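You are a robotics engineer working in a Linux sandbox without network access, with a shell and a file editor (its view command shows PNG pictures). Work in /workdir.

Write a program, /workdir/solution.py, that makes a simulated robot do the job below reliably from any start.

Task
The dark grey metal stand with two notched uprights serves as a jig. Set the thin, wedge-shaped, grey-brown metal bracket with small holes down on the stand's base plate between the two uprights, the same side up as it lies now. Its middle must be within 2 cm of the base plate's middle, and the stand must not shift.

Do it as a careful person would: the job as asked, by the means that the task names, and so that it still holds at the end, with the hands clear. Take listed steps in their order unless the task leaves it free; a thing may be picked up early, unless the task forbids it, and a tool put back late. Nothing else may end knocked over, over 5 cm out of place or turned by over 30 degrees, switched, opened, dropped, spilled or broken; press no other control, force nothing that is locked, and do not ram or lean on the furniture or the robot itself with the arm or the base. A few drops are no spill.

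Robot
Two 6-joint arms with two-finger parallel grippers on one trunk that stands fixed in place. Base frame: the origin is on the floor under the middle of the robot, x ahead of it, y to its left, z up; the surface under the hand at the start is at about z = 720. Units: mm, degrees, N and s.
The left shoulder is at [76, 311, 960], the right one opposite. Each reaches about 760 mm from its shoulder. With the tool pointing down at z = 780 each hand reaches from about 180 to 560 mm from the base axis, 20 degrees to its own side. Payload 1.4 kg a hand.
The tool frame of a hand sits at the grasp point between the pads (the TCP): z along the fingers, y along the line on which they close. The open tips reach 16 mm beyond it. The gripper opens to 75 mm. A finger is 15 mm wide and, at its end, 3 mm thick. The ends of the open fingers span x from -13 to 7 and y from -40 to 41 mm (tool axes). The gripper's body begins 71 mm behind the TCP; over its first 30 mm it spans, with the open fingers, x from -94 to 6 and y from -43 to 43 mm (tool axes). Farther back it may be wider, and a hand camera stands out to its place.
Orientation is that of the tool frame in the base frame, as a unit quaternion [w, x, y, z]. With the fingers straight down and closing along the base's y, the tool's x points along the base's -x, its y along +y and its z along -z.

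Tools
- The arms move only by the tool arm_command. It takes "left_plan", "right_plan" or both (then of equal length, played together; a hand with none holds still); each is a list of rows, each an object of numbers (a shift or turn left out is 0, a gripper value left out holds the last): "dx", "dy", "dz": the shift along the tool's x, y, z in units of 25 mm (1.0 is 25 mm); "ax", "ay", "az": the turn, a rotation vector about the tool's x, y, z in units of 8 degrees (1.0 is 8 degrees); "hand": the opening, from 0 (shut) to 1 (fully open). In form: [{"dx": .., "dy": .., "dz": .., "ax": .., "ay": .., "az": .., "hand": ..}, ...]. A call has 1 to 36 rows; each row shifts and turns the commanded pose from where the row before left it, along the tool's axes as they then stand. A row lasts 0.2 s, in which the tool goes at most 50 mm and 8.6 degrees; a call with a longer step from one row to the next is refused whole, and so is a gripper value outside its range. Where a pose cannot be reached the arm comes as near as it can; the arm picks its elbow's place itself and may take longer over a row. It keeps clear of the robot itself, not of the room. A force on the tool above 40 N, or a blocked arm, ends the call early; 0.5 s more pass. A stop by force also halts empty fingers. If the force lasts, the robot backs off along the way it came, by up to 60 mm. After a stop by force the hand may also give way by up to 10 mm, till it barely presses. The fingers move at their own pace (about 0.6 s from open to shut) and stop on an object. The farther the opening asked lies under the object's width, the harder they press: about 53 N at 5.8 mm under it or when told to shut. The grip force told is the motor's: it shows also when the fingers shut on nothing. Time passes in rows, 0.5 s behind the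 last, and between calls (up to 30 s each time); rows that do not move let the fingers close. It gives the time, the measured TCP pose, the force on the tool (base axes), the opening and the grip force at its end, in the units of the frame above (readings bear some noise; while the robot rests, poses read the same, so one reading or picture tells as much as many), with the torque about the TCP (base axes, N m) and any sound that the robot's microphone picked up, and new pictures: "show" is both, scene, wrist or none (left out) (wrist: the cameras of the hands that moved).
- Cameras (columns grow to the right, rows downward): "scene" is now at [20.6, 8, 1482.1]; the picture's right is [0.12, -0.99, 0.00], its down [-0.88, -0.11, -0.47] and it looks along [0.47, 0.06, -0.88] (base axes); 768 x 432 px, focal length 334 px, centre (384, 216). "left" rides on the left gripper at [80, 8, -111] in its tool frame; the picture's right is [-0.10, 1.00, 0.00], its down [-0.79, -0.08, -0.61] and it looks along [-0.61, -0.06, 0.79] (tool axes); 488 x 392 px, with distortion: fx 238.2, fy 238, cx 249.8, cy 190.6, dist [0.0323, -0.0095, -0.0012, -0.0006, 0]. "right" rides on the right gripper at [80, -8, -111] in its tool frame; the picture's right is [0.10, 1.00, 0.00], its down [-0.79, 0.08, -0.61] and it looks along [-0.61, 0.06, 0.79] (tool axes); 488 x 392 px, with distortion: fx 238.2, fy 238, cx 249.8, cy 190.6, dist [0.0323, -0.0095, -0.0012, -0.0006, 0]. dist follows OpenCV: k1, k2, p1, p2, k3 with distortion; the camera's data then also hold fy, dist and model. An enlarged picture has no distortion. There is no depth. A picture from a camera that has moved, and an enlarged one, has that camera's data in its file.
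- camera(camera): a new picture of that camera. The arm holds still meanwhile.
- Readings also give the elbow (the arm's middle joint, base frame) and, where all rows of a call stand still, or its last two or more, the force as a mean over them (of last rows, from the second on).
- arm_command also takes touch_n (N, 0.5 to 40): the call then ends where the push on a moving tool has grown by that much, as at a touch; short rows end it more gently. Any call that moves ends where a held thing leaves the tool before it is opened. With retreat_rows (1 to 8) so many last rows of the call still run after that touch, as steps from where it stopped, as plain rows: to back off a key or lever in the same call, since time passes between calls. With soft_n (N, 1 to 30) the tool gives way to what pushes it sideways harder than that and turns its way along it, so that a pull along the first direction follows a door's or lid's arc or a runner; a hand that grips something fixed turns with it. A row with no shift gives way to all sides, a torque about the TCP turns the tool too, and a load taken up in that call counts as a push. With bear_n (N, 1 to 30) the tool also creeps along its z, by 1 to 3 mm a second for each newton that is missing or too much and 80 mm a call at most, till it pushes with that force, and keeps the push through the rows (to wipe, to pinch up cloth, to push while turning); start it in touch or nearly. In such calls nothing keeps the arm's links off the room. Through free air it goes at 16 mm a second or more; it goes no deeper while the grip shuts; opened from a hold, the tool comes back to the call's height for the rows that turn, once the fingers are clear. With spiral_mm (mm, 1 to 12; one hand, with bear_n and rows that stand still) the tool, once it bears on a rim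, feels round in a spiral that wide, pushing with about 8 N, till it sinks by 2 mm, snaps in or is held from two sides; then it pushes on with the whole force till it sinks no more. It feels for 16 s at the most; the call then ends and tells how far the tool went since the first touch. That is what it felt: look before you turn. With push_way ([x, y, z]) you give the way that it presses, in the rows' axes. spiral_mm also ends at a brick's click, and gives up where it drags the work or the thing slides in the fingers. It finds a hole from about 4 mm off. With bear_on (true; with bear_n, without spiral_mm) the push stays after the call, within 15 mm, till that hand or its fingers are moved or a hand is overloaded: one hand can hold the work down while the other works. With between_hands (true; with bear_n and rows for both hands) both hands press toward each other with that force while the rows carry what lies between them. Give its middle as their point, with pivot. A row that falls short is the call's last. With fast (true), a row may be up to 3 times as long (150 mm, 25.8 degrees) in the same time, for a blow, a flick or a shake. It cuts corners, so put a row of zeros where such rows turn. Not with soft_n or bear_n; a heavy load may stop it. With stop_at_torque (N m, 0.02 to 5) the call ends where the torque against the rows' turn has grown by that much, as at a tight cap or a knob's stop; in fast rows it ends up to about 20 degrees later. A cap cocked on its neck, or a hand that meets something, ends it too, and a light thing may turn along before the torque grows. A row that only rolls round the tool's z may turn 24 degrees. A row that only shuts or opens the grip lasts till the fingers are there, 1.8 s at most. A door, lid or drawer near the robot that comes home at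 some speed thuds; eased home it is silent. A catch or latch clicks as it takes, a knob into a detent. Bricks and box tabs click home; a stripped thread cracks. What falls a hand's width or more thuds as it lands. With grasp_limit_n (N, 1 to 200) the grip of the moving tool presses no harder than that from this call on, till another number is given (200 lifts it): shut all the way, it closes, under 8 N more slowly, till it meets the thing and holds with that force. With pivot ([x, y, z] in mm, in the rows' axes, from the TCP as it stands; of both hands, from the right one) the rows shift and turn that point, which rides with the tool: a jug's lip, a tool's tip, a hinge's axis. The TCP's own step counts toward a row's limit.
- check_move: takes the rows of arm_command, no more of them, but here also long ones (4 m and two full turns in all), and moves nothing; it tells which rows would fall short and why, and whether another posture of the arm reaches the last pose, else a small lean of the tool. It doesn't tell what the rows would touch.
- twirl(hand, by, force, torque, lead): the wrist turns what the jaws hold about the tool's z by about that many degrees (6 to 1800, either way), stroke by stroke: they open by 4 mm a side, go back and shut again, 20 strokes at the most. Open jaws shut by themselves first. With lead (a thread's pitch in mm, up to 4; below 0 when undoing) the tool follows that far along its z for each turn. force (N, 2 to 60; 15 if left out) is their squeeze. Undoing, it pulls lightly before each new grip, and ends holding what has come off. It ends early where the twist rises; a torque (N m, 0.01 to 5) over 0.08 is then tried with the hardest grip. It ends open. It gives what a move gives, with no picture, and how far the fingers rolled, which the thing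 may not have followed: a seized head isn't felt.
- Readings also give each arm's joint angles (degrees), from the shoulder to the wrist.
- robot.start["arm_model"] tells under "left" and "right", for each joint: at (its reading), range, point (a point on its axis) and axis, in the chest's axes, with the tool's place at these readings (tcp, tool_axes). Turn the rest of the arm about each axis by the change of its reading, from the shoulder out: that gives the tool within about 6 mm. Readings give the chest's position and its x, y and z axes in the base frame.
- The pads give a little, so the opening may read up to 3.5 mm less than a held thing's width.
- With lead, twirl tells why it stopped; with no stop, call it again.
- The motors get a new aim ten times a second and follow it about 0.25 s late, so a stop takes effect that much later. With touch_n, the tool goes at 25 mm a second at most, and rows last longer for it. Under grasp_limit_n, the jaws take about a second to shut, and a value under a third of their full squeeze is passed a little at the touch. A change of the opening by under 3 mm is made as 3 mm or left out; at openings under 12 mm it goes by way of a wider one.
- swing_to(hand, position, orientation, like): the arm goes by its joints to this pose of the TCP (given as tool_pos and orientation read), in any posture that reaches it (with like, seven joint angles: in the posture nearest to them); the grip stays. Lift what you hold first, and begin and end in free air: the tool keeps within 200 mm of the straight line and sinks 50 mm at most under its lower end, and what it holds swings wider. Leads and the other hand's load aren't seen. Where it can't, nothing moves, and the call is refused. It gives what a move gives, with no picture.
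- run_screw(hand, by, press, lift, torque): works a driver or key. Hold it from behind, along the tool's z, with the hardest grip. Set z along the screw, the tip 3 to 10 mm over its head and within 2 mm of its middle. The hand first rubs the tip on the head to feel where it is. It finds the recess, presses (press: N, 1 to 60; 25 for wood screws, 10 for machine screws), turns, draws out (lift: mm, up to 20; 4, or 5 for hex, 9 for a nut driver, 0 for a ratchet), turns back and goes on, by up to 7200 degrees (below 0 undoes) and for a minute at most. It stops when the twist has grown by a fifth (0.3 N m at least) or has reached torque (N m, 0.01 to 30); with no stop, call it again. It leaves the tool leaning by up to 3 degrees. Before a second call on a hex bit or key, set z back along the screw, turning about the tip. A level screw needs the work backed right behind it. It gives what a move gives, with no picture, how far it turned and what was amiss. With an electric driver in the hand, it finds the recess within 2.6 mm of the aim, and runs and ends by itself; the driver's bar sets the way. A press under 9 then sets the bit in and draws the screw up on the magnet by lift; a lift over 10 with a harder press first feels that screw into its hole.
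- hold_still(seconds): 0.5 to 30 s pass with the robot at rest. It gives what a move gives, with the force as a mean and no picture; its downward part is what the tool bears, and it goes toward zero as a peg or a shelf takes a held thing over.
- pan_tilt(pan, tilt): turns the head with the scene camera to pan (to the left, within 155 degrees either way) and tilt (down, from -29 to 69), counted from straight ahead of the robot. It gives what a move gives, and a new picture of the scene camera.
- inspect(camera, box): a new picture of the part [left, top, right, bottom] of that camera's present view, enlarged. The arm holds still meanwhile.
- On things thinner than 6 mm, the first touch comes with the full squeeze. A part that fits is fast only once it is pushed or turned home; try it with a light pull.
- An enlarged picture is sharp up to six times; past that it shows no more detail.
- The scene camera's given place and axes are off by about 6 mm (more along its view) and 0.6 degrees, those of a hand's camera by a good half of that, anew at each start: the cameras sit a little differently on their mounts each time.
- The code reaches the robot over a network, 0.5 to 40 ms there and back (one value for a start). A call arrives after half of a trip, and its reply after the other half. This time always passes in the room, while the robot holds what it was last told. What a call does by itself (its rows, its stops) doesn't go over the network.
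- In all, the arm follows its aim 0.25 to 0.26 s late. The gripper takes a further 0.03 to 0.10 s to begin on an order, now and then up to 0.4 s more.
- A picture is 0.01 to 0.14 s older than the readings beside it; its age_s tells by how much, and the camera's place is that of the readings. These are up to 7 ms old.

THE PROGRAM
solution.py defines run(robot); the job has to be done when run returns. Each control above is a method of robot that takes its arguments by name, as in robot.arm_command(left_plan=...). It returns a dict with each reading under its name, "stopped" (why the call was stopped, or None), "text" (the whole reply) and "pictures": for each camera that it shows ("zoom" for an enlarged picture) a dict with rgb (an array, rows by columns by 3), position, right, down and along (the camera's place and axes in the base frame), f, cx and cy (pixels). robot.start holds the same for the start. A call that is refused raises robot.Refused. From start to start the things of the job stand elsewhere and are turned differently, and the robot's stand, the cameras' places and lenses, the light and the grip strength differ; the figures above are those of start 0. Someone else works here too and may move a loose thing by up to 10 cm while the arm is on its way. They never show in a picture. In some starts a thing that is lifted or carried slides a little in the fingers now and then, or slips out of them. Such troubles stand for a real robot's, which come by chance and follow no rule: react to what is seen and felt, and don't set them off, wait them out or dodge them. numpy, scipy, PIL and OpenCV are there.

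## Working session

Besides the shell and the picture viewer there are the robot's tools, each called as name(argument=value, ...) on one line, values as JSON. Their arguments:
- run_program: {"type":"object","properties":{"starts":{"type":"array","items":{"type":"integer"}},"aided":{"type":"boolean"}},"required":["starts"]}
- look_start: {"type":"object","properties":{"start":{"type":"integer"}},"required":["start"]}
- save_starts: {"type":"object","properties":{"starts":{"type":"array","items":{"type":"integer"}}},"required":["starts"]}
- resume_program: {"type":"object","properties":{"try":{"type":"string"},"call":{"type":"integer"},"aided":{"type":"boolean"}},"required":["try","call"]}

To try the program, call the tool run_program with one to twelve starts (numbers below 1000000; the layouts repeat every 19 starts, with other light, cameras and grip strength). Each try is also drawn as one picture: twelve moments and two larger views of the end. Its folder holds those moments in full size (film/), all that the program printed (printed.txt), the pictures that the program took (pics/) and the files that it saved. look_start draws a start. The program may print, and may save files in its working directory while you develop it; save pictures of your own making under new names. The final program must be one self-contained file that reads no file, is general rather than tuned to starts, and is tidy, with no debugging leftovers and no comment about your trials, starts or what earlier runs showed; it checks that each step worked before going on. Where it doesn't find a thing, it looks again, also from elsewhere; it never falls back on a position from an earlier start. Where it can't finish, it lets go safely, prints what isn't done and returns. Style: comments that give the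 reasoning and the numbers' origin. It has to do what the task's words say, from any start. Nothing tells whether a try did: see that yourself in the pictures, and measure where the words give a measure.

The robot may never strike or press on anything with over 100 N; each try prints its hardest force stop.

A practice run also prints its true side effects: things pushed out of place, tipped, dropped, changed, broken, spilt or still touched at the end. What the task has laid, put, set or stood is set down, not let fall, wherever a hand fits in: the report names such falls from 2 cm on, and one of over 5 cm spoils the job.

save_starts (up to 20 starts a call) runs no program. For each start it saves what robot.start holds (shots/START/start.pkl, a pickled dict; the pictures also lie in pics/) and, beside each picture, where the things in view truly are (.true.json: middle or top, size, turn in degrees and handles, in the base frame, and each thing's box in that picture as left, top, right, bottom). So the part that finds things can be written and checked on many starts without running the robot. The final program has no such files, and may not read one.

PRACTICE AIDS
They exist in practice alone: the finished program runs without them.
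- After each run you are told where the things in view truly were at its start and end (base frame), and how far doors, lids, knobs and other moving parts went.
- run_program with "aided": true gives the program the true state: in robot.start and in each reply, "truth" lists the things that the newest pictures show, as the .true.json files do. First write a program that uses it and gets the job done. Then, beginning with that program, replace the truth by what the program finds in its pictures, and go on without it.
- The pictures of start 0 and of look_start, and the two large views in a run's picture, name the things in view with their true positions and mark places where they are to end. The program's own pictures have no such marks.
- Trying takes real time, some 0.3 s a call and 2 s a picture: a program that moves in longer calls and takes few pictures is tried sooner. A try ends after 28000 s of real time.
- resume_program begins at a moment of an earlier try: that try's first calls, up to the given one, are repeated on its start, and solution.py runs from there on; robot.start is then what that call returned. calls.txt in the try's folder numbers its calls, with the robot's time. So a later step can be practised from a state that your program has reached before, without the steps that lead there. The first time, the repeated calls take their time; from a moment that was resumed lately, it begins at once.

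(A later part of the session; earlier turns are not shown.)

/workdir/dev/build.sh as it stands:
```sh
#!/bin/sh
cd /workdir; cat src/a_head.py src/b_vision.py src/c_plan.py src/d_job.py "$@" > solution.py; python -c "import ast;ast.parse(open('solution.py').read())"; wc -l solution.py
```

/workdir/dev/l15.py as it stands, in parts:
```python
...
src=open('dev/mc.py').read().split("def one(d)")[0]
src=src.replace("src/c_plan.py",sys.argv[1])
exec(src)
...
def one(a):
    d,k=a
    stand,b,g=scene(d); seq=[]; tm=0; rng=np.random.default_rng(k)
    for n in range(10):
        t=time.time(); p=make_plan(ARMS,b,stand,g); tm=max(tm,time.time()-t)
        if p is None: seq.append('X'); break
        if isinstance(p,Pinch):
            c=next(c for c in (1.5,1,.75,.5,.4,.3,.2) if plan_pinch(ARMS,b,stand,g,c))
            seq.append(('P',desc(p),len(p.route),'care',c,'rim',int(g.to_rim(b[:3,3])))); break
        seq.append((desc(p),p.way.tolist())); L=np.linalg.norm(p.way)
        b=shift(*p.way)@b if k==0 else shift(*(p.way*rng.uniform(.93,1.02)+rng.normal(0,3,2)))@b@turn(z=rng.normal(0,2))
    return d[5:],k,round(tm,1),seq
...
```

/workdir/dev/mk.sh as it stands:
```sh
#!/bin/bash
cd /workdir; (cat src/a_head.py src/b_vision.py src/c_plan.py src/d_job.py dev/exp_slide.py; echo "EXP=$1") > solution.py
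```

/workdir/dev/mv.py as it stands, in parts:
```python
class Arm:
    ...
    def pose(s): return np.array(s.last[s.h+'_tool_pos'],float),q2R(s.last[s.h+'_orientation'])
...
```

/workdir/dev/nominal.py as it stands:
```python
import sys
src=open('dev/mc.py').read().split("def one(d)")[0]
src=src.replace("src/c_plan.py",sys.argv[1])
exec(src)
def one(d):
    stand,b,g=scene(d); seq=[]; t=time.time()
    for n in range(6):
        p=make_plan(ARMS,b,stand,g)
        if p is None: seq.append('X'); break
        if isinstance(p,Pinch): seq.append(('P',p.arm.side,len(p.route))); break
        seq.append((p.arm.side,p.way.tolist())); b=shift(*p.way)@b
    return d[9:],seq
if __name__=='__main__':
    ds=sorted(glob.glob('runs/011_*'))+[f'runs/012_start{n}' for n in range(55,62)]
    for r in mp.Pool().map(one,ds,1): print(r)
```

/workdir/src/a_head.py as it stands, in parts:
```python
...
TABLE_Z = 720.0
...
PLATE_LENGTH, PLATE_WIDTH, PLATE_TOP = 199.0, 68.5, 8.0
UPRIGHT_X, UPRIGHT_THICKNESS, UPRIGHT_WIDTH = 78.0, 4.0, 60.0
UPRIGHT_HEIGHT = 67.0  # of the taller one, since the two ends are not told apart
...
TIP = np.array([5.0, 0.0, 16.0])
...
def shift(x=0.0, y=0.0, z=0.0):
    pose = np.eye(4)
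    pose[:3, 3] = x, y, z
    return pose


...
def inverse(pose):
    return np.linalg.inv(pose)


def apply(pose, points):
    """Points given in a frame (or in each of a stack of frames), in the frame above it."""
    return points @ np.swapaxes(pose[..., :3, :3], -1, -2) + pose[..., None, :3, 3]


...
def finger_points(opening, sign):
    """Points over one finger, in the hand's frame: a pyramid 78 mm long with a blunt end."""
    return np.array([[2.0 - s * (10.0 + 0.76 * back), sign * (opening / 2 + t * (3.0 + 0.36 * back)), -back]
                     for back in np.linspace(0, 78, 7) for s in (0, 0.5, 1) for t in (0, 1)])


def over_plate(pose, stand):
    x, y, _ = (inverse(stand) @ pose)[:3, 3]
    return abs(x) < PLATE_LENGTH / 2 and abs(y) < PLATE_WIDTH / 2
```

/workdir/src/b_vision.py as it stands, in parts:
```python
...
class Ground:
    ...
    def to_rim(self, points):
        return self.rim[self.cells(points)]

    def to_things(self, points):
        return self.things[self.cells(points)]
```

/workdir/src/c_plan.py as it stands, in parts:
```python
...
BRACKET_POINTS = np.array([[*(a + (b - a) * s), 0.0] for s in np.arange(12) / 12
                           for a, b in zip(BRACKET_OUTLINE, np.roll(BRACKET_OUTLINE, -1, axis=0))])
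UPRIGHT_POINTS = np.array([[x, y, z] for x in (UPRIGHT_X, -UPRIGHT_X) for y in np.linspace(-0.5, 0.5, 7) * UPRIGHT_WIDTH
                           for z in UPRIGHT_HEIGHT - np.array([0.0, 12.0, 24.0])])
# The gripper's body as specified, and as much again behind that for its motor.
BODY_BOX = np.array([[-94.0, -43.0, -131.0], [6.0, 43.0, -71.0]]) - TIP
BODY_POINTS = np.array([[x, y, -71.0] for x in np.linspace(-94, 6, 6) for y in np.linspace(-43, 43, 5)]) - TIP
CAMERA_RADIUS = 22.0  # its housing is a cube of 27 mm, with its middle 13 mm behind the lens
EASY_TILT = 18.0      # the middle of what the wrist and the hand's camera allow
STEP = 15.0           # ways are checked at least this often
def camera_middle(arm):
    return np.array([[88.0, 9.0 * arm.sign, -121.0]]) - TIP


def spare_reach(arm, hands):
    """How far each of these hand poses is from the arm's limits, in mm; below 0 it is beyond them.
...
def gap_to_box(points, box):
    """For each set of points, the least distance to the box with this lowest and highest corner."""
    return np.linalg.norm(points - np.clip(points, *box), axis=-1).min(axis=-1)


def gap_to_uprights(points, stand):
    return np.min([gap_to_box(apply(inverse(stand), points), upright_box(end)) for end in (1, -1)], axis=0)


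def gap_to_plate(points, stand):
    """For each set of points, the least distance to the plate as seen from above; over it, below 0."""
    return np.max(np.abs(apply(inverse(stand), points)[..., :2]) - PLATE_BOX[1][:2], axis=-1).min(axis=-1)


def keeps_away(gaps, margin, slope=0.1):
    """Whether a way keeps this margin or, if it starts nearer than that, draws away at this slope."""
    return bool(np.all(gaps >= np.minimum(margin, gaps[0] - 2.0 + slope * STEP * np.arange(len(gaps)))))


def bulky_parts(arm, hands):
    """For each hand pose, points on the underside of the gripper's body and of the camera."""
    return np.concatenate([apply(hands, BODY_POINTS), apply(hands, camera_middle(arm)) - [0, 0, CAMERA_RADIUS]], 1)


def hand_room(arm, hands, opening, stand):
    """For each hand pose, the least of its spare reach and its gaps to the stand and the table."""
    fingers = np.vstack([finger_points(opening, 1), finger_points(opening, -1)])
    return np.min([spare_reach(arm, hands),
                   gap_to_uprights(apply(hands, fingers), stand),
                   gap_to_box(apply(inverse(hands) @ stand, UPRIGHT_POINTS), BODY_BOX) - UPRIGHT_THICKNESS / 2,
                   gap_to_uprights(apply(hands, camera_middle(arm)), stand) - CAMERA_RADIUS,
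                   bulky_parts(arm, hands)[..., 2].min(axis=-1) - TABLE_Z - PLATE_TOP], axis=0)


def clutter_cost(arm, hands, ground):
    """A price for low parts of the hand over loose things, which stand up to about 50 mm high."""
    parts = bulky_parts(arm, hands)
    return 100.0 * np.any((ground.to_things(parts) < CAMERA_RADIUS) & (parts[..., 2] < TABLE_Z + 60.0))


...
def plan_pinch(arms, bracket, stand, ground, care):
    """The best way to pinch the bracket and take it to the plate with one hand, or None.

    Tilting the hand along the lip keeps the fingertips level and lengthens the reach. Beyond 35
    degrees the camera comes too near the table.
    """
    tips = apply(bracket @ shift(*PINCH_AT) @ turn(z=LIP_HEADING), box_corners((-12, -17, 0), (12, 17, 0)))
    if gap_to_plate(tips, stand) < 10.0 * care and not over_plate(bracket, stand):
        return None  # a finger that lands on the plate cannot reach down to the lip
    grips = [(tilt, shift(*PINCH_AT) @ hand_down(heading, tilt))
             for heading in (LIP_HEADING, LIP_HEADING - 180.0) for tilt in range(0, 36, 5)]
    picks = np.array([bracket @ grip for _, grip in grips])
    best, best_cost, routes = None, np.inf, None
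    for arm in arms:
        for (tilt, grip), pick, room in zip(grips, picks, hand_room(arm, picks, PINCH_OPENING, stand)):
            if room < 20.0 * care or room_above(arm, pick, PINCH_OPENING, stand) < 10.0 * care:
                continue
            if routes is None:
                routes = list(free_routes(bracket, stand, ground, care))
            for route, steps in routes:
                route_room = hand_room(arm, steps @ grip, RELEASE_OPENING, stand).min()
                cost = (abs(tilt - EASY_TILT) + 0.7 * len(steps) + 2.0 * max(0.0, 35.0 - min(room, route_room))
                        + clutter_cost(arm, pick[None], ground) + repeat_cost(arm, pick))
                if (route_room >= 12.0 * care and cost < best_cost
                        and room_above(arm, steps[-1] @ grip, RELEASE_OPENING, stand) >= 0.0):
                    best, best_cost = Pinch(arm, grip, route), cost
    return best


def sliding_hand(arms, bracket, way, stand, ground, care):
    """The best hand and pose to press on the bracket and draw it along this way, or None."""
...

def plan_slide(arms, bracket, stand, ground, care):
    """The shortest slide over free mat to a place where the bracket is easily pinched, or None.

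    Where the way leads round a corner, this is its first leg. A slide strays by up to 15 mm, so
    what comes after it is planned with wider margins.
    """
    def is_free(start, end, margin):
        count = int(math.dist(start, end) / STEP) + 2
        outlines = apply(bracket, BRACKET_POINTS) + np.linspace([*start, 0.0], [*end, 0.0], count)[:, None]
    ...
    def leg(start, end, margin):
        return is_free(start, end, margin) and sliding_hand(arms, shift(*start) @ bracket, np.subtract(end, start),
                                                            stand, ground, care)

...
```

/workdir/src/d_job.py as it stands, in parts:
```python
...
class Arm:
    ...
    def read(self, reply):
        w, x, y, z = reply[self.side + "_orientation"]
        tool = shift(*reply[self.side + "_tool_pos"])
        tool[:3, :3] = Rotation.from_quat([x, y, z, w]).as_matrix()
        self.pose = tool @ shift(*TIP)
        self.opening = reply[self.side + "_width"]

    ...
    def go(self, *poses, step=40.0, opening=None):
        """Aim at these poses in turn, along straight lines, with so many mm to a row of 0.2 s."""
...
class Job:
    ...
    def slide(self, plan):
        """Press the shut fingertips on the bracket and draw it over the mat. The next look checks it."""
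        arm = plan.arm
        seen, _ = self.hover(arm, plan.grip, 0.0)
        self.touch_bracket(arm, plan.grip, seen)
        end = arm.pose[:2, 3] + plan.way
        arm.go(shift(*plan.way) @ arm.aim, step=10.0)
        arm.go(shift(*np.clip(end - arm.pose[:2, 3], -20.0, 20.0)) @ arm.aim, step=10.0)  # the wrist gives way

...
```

```bash
cd /workdir; python - <<'E'
s=open('src/c_plan.py').read()
old=s[s.index('def hand_room('):s.index('def clutter_cost(')]
new='''def hand_room(arm, hands, opening, stand):
    """For each hand pose, the least of its spare reach and its gaps to the stand and the table."""
    fingers = np.vstack([finger_points(opening, 1), finger_points(opening, -1)])
    to_uprights = np.min([gap_to_uprights(apply(hands, fingers), stand),
                          gap_to_uprights(apply(hands, camera_middle(arm)), stand) - CAMERA_RADIUS,
                          gap_to_box(apply(inverse(hands) @ stand, UPRIGHT_POINTS), BODY_BOX)], axis=0)
    return np.min([spare_reach(arm, hands),
                   to_uprights - 4.0,  # what the wrist's giving way takes off, however tight the plan
                   bulky_parts(arm, hands)[..., 2].min(axis=-1) - TABLE_Z - PLATE_TOP], axis=0)


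'''
s=s.replace(old,new)
s=s.replace('''UPRIGHT_POINTS = np.array([[x, y, z] for x in (UPRIGHT_X, -UPRIGHT_X) for y in np.linspace(-0.5, 0.5, 7) * UPRIGHT_WIDTH
                           for z in UPRIGHT_HEIGHT - np.array([0.0, 12.0, 24.0])])
# The gripper's body as specified, and as much again behind that for its motor.
BODY_BOX = np.array([[-94.0, -43.0, -131.0], [6.0, 43.0, -71.0]]) - TIP
BODY_POINTS = np.array([[x, y, -71.0] for x in np.linspace(-94, 6, 6) for y in np.linspace(-43, 43, 5)]) - TIP
''','''UPRIGHT_POINTS = np.array([[x, y, z] for low, high in map(upright_box, (1, -1)) for x in (low[0], high[0])
                           for y in np.linspace(low[1], high[1], 7) for z in (high[2], high[2] - 20.0)])
# The gripper's body as specified, and as much again behind that for its motor.
BODY_BOX = np.array([[-94.0, -43.0, -131.0], [6.0, 43.0, -71.0]]) - TIP
BODY_POINTS = np.array([[x, y, -71.0] for x in np.linspace(-94, 6, 6) for y in np.linspace(-43, 43, 5)]) - TIP
''')
old=s[s.index('def plan_slide('):]
new='''def plan_slide(arms, bracket, stand, ground, care, round_corner):
    """The shortest slide over free mat to a place where the bracket is easily pinched, or None.

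    Where the way leads round a corner, this is its first leg. A slide strays by up to 10 mm, so
    what comes after it is planned with wider margins.
    """
    @functools.lru_cache(maxsize=None)
    def is_free(start, end, margin):
        count = int(math.dist(start, end) / STEP) + 2
        outlines = apply(bracket, BRACKET_POINTS) + np.linspace([*start, 0.0], [*end, 0.0], count)[:, None]
        # The bracket turns as it slides, so on a shallow way it would rub on what it lies against.
        return all(keeps_away(gaps, margin, 0.5 * care) and gaps[-1] >= margin
                   for gaps in (gap_to_plate(outlines, stand), ground.to_things(outlines).min(axis=1)))

    @functools.lru_cache(maxsize=None)
    def is_goal(place):
        return plan_pinch(arms, shift(*place) @ bracket, stand, ground, 1.5 * care) is not None

    @functools.lru_cache(maxsize=None)
    def hand_for(start, end):
        return sliding_hand(arms, shift(*start) @ bracket, np.subtract(end, start), stand, ground, care)

    # With its middle 30 mm or more inside the rim, a bracket that has strayed still lies safely on the table.
    places = [place for place in itertools.product(range(-340, 341, 20 if round_corner else 10), repeat=2)
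              if math.hypot(*place) > 25.0 and ground.to_rim(bracket[:2, 3] + place) >= 25.0 + 25.0 * care
              and is_free(place, place, 25.0 * care)]
    ways = itertools.permutations(places, 2) if round_corner else zip(places, places)
    for corner, goal in sorted(ways, key=lambda way: math.hypot(*way[0]) + math.dist(*way)):
        first = is_free((0, 0), corner, 20.0 * care) and is_goal(goal) and hand_for((0, 0), corner)
        if first and (corner == goal or is_free(corner, goal, 30.0 * care) and hand_for(corner, goal)):
            return first
    return None


ORDER = ((1.0, False), (0.5, False), (0.3, False), (1.0, True), (0.5, True), (0.15, False), (0.15, True))


def make_plan(arms, bracket, stand, ground):
    """The next step: a pinch if one can be had, else a slide, with margins as wide as can be."""
    on_plate = over_plate(bracket, stand)
    for care, round_corner in ORDER:
        plan = plan_pinch(arms, bracket, stand, ground, care)
        if plan is None and not on_plate:
            plan = plan_slide(arms, bracket, stand, ground, care, round_corner)
        if plan:
            return plan
    # With its lip close to an upright, the bracket can only be drawn along the plate.
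    return sliding_hand(arms, bracket, (stand - bracket)[:2, 3], stand, ground, care) if on_plate else None
'''
s=s.replace(old,new)
open('src/c_plan.py','w').write(s)
s=open('src/d_job.py').read()
s=s.replace('''        arm.go(shift(*plan.way) @ arm.aim, step=10.0)
''','''        arm.go(shift(z=-12.0) @ arm.aim, step=10.0)  # 4 N more, since under a light touch the fingertips slip
        arm.go(shift(*end - arm.pose[:2, 3]) @ arm.aim, step=10.0)
''')
open('src/d_job.py','w').write(s)
E
sed -i 's/(1.5,1,.75,.5,.4,.3,.2)/(1.5,1,.75,.5,.4,.3,.15)/' dev/l15.py
time python dev/l15.py src/c_plan.py 3; python dev/nominal.py src/c_plan.py > /tmp/n_c.txt; paste /tmp/n_a.txt /tmp/n_c.txt | column -t -s$'\t'
```

```text
011_start53 0 1.8 [(('l', 35, -64), [-60, -30]), ('P', ('r', 35, -18), 4, 'care', 0.5, 'rim', 44)]
011_start53 1 1.8 [(('l', 35, -64), [-60, -30]), ('P', ('r', 35, -18), 4, 'care', 0.3, 'rim', 46)]
011_start53 2 1.8 [(('l', 35, -64), [-60, -30]), ('P', ('r', 35, -18), 4, 'care', 0.4, 'rim', 46)]
012_start400003 0 1.7 [(('l', 35, -64), [-60, -30]), ('P', ('r', 35, -18), 4, 'care', 0.4, 'rim', 44)]
012_start400003 1 1.9 [(('l', 35, -64), [-60, -30]), (('l', 35, -101), [-90, -70]), ('P', ('r', 35, -18), 4, 'care', 0.5, 'rim', 36)]
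012_start400003 2 1.7 [(('l', 35, -64), [-60, -30]), ('P', ('r', 35, -18), 4, 'care', 0.4, 'rim', 46)]
023_start141166 0 1.7 [(('l', 35, -63), [-60, -40]), ('P', ('r', 35, -18), 4, 'care', 0.5, 'rim', 50)]
023_start141166 1 1.7 [(('l', 35, -63), [-60, -40]), ('P', ('r', 35, -18), 4, 'care', 0.3, 'rim', 51)]
023_start141166 2 1.8 [(('l', 35, -63), [-60, -40]), ('P', ('r', 35, -18), 4, 'care', 0.4, 'rim', 51)]
024_start515162 0 1.9 [(('l', 35, -63), [-70, -30]), ('P', ('r', 35, -18), 4, 'care', 0.5, 'rim', 39)]
024_start515162 1 1.9 [(('l', 35, -63), [-70, -30]), ('P', ('r', 35, -18), 4, 'care', 0.3, 'rim', 39)]
024_start515162 2 1.9 [(('l', 35, -63), [-70, -30]), ('P', ('r', 35, -18), 4, 'care', 0.4, 'rim', 39)]
024_start867764 0 2.2 [(('l', 25, 27), [-140, -100]), (('l', 35, -78), [-160, -160]), ('P', ('r', 20, -18), 4, 'care', 1.5, 'rim', 37)]
024_start867764 1 2.2 [(('l', 25, 27), [-140, -100]), (('l', 35, -75), [-130, -130]), ('P', ('r', 35, -18), 4, 'care', 0.3, 'rim', 40)]
024_start867764 2 2.3 [(('l', 25, 27), [-140, -100]), (('l', 35, -73), [60, 70]), ('P', ('r', 35, -18), 4, 'care', 0.4, 'rim', 36)]
025_start230124 0 1.7 [(('l', 35, -64), [-60, -40]), ('P', ('r', 35, -18), 4, 'care', 0.5, 'rim', 51)]
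025_start230124 1 1.7 [(('l', 35, -64), [-60, -40]), ('P', ('r', 35, -18), 4, 'care', 0.3, 'rim', 53)]
025_start230124 2 1.7 [(('l', 35, -64), [-60, -40]), ('P', ('r', 35, -18), 4, 'care', 0.4, 'rim', 51)]
025_start562814 0 0.9 [(('l', 35, -64), [-50, -40]), ('P', ('r', 35, -18), 4, 'care', 0.75, 'rim', 60)]
025_start562814 1 0.9 [(('l', 35, -64), [-50, -40]), ('P', ('r', 35, -18), 4, 'care', 0.5, 'rim', 61)]
025_start562814 2 0.9 [(('l', 35, -64), [-50, -40]), ('P', ('r', 35, -18), 4, 'care', 0.5, 'rim', 58)]
025_start563498 0 1.9 [(('l', 35, -63), [-50, -50]), ('P', ('r', 35, -18), 4, 'care', 0.5, 'rim', 67)]
025_start563498 1 1.9 [(('l', 35, -63), [-50, -50]), (('l', 35, -66), [-20, 20]), ('P', ('r', 35, -18), 4, 'care', 0.5, 'rim', 43)]
025_start563498 2 1.9 [(('l', 35, -63), [-50, -50]), ('P', ('r', 35, -18), 4, 'care', 0.4, 'rim', 65)]
025_start592606 0 2.0 [(('l', 35, -63), [-50, -40]), ('P', ('r', 35, -18), 4, 'care', 0.5, 'rim', 58)]
025_start592606 1 2.0 [(('l', 35, -63), [-50, -40]), ('P', ('r', 35, -18), 4, 'care', 0.3, 'rim', 60)]
025_start592606 2 2.0 [(('l', 35, -63), [-50, -40]), ('P', ('r', 35, -18), 4, 'care', 0.4, 'rim', 58)]
025_start731591 0 1.7 [(('l', 35, -64), [-60, -30]), ('P', ('r', 35, -18), 4, 'care', 0.4, 'rim', 46)]
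025_start731591 1 13.0 [(('l', 35, -64), [-60, -30]), ('P', ('r', 35, -18), 4, 'care', 0.15, 'rim', 47)]
025_start731591 2 1.8 [(('l', 35, -64), [-60, -30]), ('P', ('r', 35, -18), 4, 'care', 0.3, 'rim', 46)]
025_start972948 0 1.9 [(('l', 35, -64), [-50, -50]), ('P', ('r', 35, -18), 4, 'care', 0.5, 'rim', 65)]
025_start972948 1 1.9 [(('l', 35, -64), [-50, -50]), ('P', ('r', 35, -18), 4, 'care', 0.3, 'rim', 67)]
025_start972948 2 1.9 [(('l', 35, -64), [-50, -50]), ('P', ('r', 35, -18), 4, 'care', 0.5, 'rim', 65)]
real	1m7.301s
user	2m11.369s
sys	0m1.150s
bash: column: command not found
```

```bash
cd /workdir; python - <<'E'
s=open('src/c_plan.py').read()
old=s[s.index("    # With its middle 30 mm or more inside the rim"):s.index("    ways = itertools.permutations")]
new='''    def is_safe(place):
        """Even if it strays by a tenth of the way, the bracket's middle stays well inside the rim."""
        return (ground.to_rim(bracket[:2, 3] + place) - 0.1 * math.hypot(*place) >= 25.0 + 15.0 * care
                and is_free(place, place, 25.0 * care))

    places = [place for place in itertools.product(range(-340, 341, 20 if round_corner else 10), repeat=2)
              if math.hypot(*place) > 20.0 and is_safe(place)]
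'''
s=s.replace(old,new)
open('src/c_plan.py','w').write(s)
E
time python dev/l15.py src/c_plan.py 3; python dev/nominal.py src/c_plan.py > /tmp/n_c.txt; diff /tmp/n_a.txt /tmp/n_c.txt
```

```text
011_start53 0 1.9 [(('l', 35, -64), [-60, -30]), ('P', ('r', 35, -18), 4, 'care', 0.5, 'rim', 44)]
011_start53 1 1.9 [(('l', 35, -64), [-60, -30]), ('P', ('r', 35, -18), 4, 'care', 0.3, 'rim', 46)]
011_start53 2 1.8 [(('l', 35, -64), [-60, -30]), ('P', ('r', 35, -18), 4, 'care', 0.4, 'rim', 46)]
012_start400003 0 1.7 [(('l', 35, -64), [-60, -30]), ('P', ('r', 35, -18), 4, 'care', 0.4, 'rim', 44)]
012_start400003 1 12.1 [(('l', 35, -64), [-60, -30]), ('P', ('r', 35, -18), 4, 'care', 0.15, 'rim', 47)]
012_start400003 2 1.7 [(('l', 35, -64), [-60, -30]), ('P', ('r', 35, -18), 4, 'care', 0.4, 'rim', 46)]
023_start141166 0 1.8 [(('l', 35, -63), [-60, -40]), ('P', ('r', 35, -18), 4, 'care', 0.5, 'rim', 50)]
023_start141166 1 1.9 [(('l', 35, -63), [-60, -40]), ('P', ('r', 35, -18), 4, 'care', 0.3, 'rim', 51)]
023_start141166 2 1.8 [(('l', 35, -63), [-60, -40]), ('P', ('r', 35, -18), 4, 'care', 0.4, 'rim', 51)]
024_start515162 0 1.9 [(('l', 35, -63), [-70, -30]), ('P', ('r', 35, -18), 4, 'care', 0.5, 'rim', 39)]
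024_start515162 1 1.9 [(('l', 35, -63), [-70, -30]), ('P', ('r', 35, -18), 4, 'care', 0.3, 'rim', 39)]
024_start515162 2 1.9 [(('l', 35, -63), [-70, -30]), ('P', ('r', 35, -18), 4, 'care', 0.4, 'rim', 39)]
024_start867764 0 9.6 [(('l', 35, -63), [-60, -40]), (('l', 25, -69), [-20, 10]), ('P', ('r', 35, -18), 4, 'care', 0.5, 'rim', 32)]
024_start867764 1 9.4 [(('l', 35, -63), [-60, -40]), (('l', 25, -66), [-20, 10]), ('P', ('r', 35, -18), 4, 'care', 0.5, 'rim', 36)]
024_start867764 2 9.4 [(('l', 35, -63), [-60, -40]), (('l', 25, -64), [-20, 10]), ('P', ('r', 35, -18), 4, 'care', 0.5, 'rim', 36)]
025_start230124 0 1.6 [(('l', 35, -64), [-60, -40]), ('P', ('r', 35, -18), 4, 'care', 0.5, 'rim', 51)]
025_start230124 1 1.6 [(('l', 35, -64), [-60, -40]), ('P', ('r', 35, -18), 4, 'care', 0.3, 'rim', 53)]
025_start230124 2 1.7 [(('l', 35, -64), [-60, -40]), ('P', ('r', 35, -18), 4, 'care', 0.4, 'rim', 51)]
025_start562814 0 0.9 [(('l', 35, -64), [-50, -40]), ('P', ('r', 35, -18), 4, 'care', 0.75, 'rim', 60)]
025_start562814 1 0.9 [(('l', 35, -64), [-50, -40]), ('P', ('r', 35, -18), 4, 'care', 0.5, 'rim', 61)]
025_start562814 2 0.9 [(('l', 35, -64), [-50, -40]), ('P', ('r', 35, -18), 4, 'care', 0.5, 'rim', 58)]
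025_start563498 0 1.9 [(('l', 35, -63), [-50, -50]), ('P', ('r', 35, -18), 4, 'care', 0.5, 'rim', 67)]
025_start563498 1 1.9 [(('l', 35, -63), [-50, -50]), (('l', 35, -66), [-20, 10]), ('P', ('r', 35, -18), 4, 'care', 0.5, 'rim', 50)]
025_start563498 2 1.9 [(('l', 35, -63), [-50, -50]), ('P', ('r', 35, -18), 4, 'care', 0.4, 'rim', 65)]
025_start592606 0 2.0 [(('l', 35, -63), [-50, -40]), ('P', ('r', 35, -18), 4, 'care', 0.5, 'rim', 58)]
025_start592606 1 2.0 [(('l', 35, -63), [-50, -40]), (('l', 25, -66), [-20, 10]), ('P', ('r', 35, -18), 4, 'care', 0.75, 'rim', 41)]
025_start592606 2 2.0 [(('l', 35, -63), [-50, -40]), ('P', ('r', 35, -18), 4, 'care', 0.4, 'rim', 58)]
025_start731591 0 1.8 [(('l', 35, -64), [-60, -30]), ('P', ('r', 35, -18), 4, 'care', 0.4, 'rim', 46)]
025_start731591 1 11.9 [(('l', 35, -64), [-60, -30]), ('P', ('r', 35, -18), 4, 'care', 0.15, 'rim', 47)]
025_start731591 2 1.7 [(('l', 35, -64), [-60, -30]), ('P', ('r', 35, -18), 4, 'care', 0.3, 'rim', 46)]
025_start972948 0 1.8 [(('l', 35, -64), [-50, -50]), ('P', ('r', 35, -18), 4, 'care', 0.5, 'rim', 65)]
025_start972948 1 1.7 [(('l', 35, -64), [-50, -50]), ('P', ('r', 35, -18), 4, 'care', 0.3, 'rim', 67)]
025_start972948 2 1.7 [(('l', 35, -64), [-50, -50]), ('P', ('r', 35, -18), 4, 'care', 0.5, 'rim', 65)]
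5,7c5,7
< ('start47', [('left', [-40, 0]), ('P', 'right', 4)])
< ('start48', [('P', 'right', 3)])
< ('start49', [('left', [0, -60]), ('P', 'right', 3)])
---
> ('start47', [('left', [-20, -10]), ('P', 'right', 4)])
> ('start48', [('right', [-10, -20]), ('P', 'right', 3)])
> ('start49', [('left', [-10, -50]), ('P', 'right', 3)])
11c11
< ('start53', [('left', [-60, -40]), ('P', 'right', 4)])
---
> ('start53', [('left', [-60, -30]), ('P', 'right', 4)])
13,19c13,19
< ('start55', [('right', [-60, 40]), ('P', 'right', 4)])
< ('start56', [('left', [-120, -120]), ('P', 'right', 2)])
< ('start57', [('left', [-120, -120]), ('P', 'right', 4)])
< ('start58', [('left', [-60, -180]), ('P', 'right', 3)])
< ('start59', [('left', [-80, -60]), ('P', 'right', 4)])
< ('start60', [('left', [-40, -100]), ('P', 'right', 3)])
< ('start61', [('P', 'right', 4)])
---
> ('start55', [('right', [-50, 50]), ('P', 'right', 4)])
> ('start56', [('left', [-50, -30]), ('P', 'right', 3)])
> ('start57', [('left', [-120, -110]), ('P', 'right', 4)])
> ('start58', [('left', [-50, -170]), ('P', 'right', 3)])
> ('start59', [('left', [-70, -60]), ('P', 'right', 4)])
> ('start60', [('left', [-50, -80]), ('P', 'right', 3)])
> ('start61', [('left', [20, 30]), ('P', 'right', 4)])
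real	1m22.497s
user	2m40.629s
sys	0m1.050s
```

```bash
cd /workdir; sed -i 's/if room < 20.0 \* care or room_above/if room < 16.0 * care or room_above/; s/(0.3, False)/(0.35, False)/' src/c_plan.py; sed -i 's/(1.5,1,.75,.5,.4,.3,.15)/(1.5,1,.75,.5,.35,.15)/' dev/l15.py
python dev/l15.py src/c_plan.py 2; python dev/nominal.py src/c_plan.py > /tmp/n_c.txt; diff /tmp/n_a.txt /tmp/n_c.txt | grep '>'
```

```text
011_start53 0 0.9 [(('l', 35, -64), [-60, -40]), ('P', ('r', 35, -18), 4, 'care', 0.75, 'rim', 51)]
011_start53 1 0.9 [(('l', 35, -64), [-60, -40]), ('P', ('r', 35, -18), 4, 'care', 0.75, 'rim', 53)]
012_start400003 0 0.9 [(('l', 35, -64), [-60, -40]), ('P', ('r', 35, -18), 4, 'care', 0.75, 'rim', 51)]
012_start400003 1 0.9 [(('l', 35, -64), [-60, -40]), ('P', ('r', 35, -18), 4, 'care', 0.5, 'rim', 53)]
023_start141166 0 1.7 [(('l', 35, -63), [-60, -40]), ('P', ('r', 35, -18), 4, 'care', 0.5, 'rim', 50)]
023_start141166 1 1.7 [(('l', 35, -63), [-60, -40]), ('P', ('r', 35, -18), 4, 'care', 0.35, 'rim', 51)]
024_start515162 0 1.7 [(('l', 35, -63), [-60, -40]), ('P', ('r', 35, -18), 4, 'care', 0.5, 'rim', 53)]
024_start515162 1 1.7 [(('l', 35, -63), [-60, -40]), (('l', 25, -66), [-20, 10]), ('P', ('r', 35, -18), 4, 'care', 0.75, 'rim', 36)]
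024_start867764 0 1.7 [(('l', 35, -63), [-60, -50]), ('P', ('r', 35, -18), 4, 'care', 0.5, 'rim', 60)]
024_start867764 1 1.7 [(('l', 35, -63), [-60, -50]), ('P', ('r', 35, -18), 4, 'care', 0.35, 'rim', 60)]
025_start230124 0 1.5 [(('l', 35, -64), [-60, -40]), ('P', ('r', 35, -18), 4, 'care', 0.5, 'rim', 51)]
025_start230124 1 1.5 [(('l', 35, -64), [-60, -40]), ('P', ('r', 35, -18), 4, 'care', 0.35, 'rim', 53)]
025_start562814 0 0.8 [(('l', 35, -64), [-50, -40]), ('P', ('r', 35, -18), 4, 'care', 0.75, 'rim', 60)]
025_start562814 1 0.8 [(('l', 35, -64), [-50, -40]), ('P', ('r', 35, -18), 4, 'care', 0.5, 'rim', 61)]
025_start563498 0 0.9 [(('l', 35, -63), [-60, -40]), ('P', ('r', 35, -18), 4, 'care', 0.75, 'rim', 53)]
025_start563498 1 0.9 [(('l', 35, -63), [-60, -40]), ('P', ('r', 35, -18), 4, 'care', 0.5, 'rim', 54)]
025_start592606 0 1.0 [(('l', 35, -63), [-60, -30]), ('P', ('r', 35, -18), 4, 'care', 0.75, 'rim', 44)]
025_start592606 1 1.0 [(('l', 35, -63), [-60, -30]), ('P', ('r', 35, -18), 4, 'care', 0.5, 'rim', 46)]
025_start731591 0 0.9 [(('l', 35, -64), [-60, -40]), ('P', ('r', 35, -18), 4, 'care', 0.75, 'rim', 52)]
025_start731591 1 0.9 [(('l', 35, -64), [-60, -40]), ('P', ('r', 35, -18), 4, 'care', 0.5, 'rim', 54)]
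025_start972948 0 0.9 [(('l', 35, -64), [-60, -40]), ('P', ('r', 35, -18), 4, 'care', 0.75, 'rim', 51)]
025_start972948 1 0.9 [(('l', 35, -64), [-60, -40]), ('P', ('r', 35, -18), 4, 'care', 0.5, 'rim', 53)]
> ('start47', [('left', [-20, -10]), ('P', 'right', 4)])
> ('start49', [('left', [-10, -40]), ('P', 'right', 3)])
> ('start50', [('left', [-120, -70]), ('P', 'right', 4)])
> ('start55', [('right', [-50, 40]), ('P', 'right', 4)])
> ('start56', [('left', [-40, -20]), ('P', 'right', 3)])
> ('start57', [('left', [-120, -110]), ('P', 'right', 4)])
> ('start58', [('left', [-50, -160]), ('P', 'right', 3)])
> ('start59', [('left', [-70, -60]), ('P', 'right', 4)])
> ('start60', [('left', [-40, -80]), ('P', 'right', 3)])
```

```bash
cd /workdir; dev/build.sh dev/spy.py
```

```text
1044 solution.py
```

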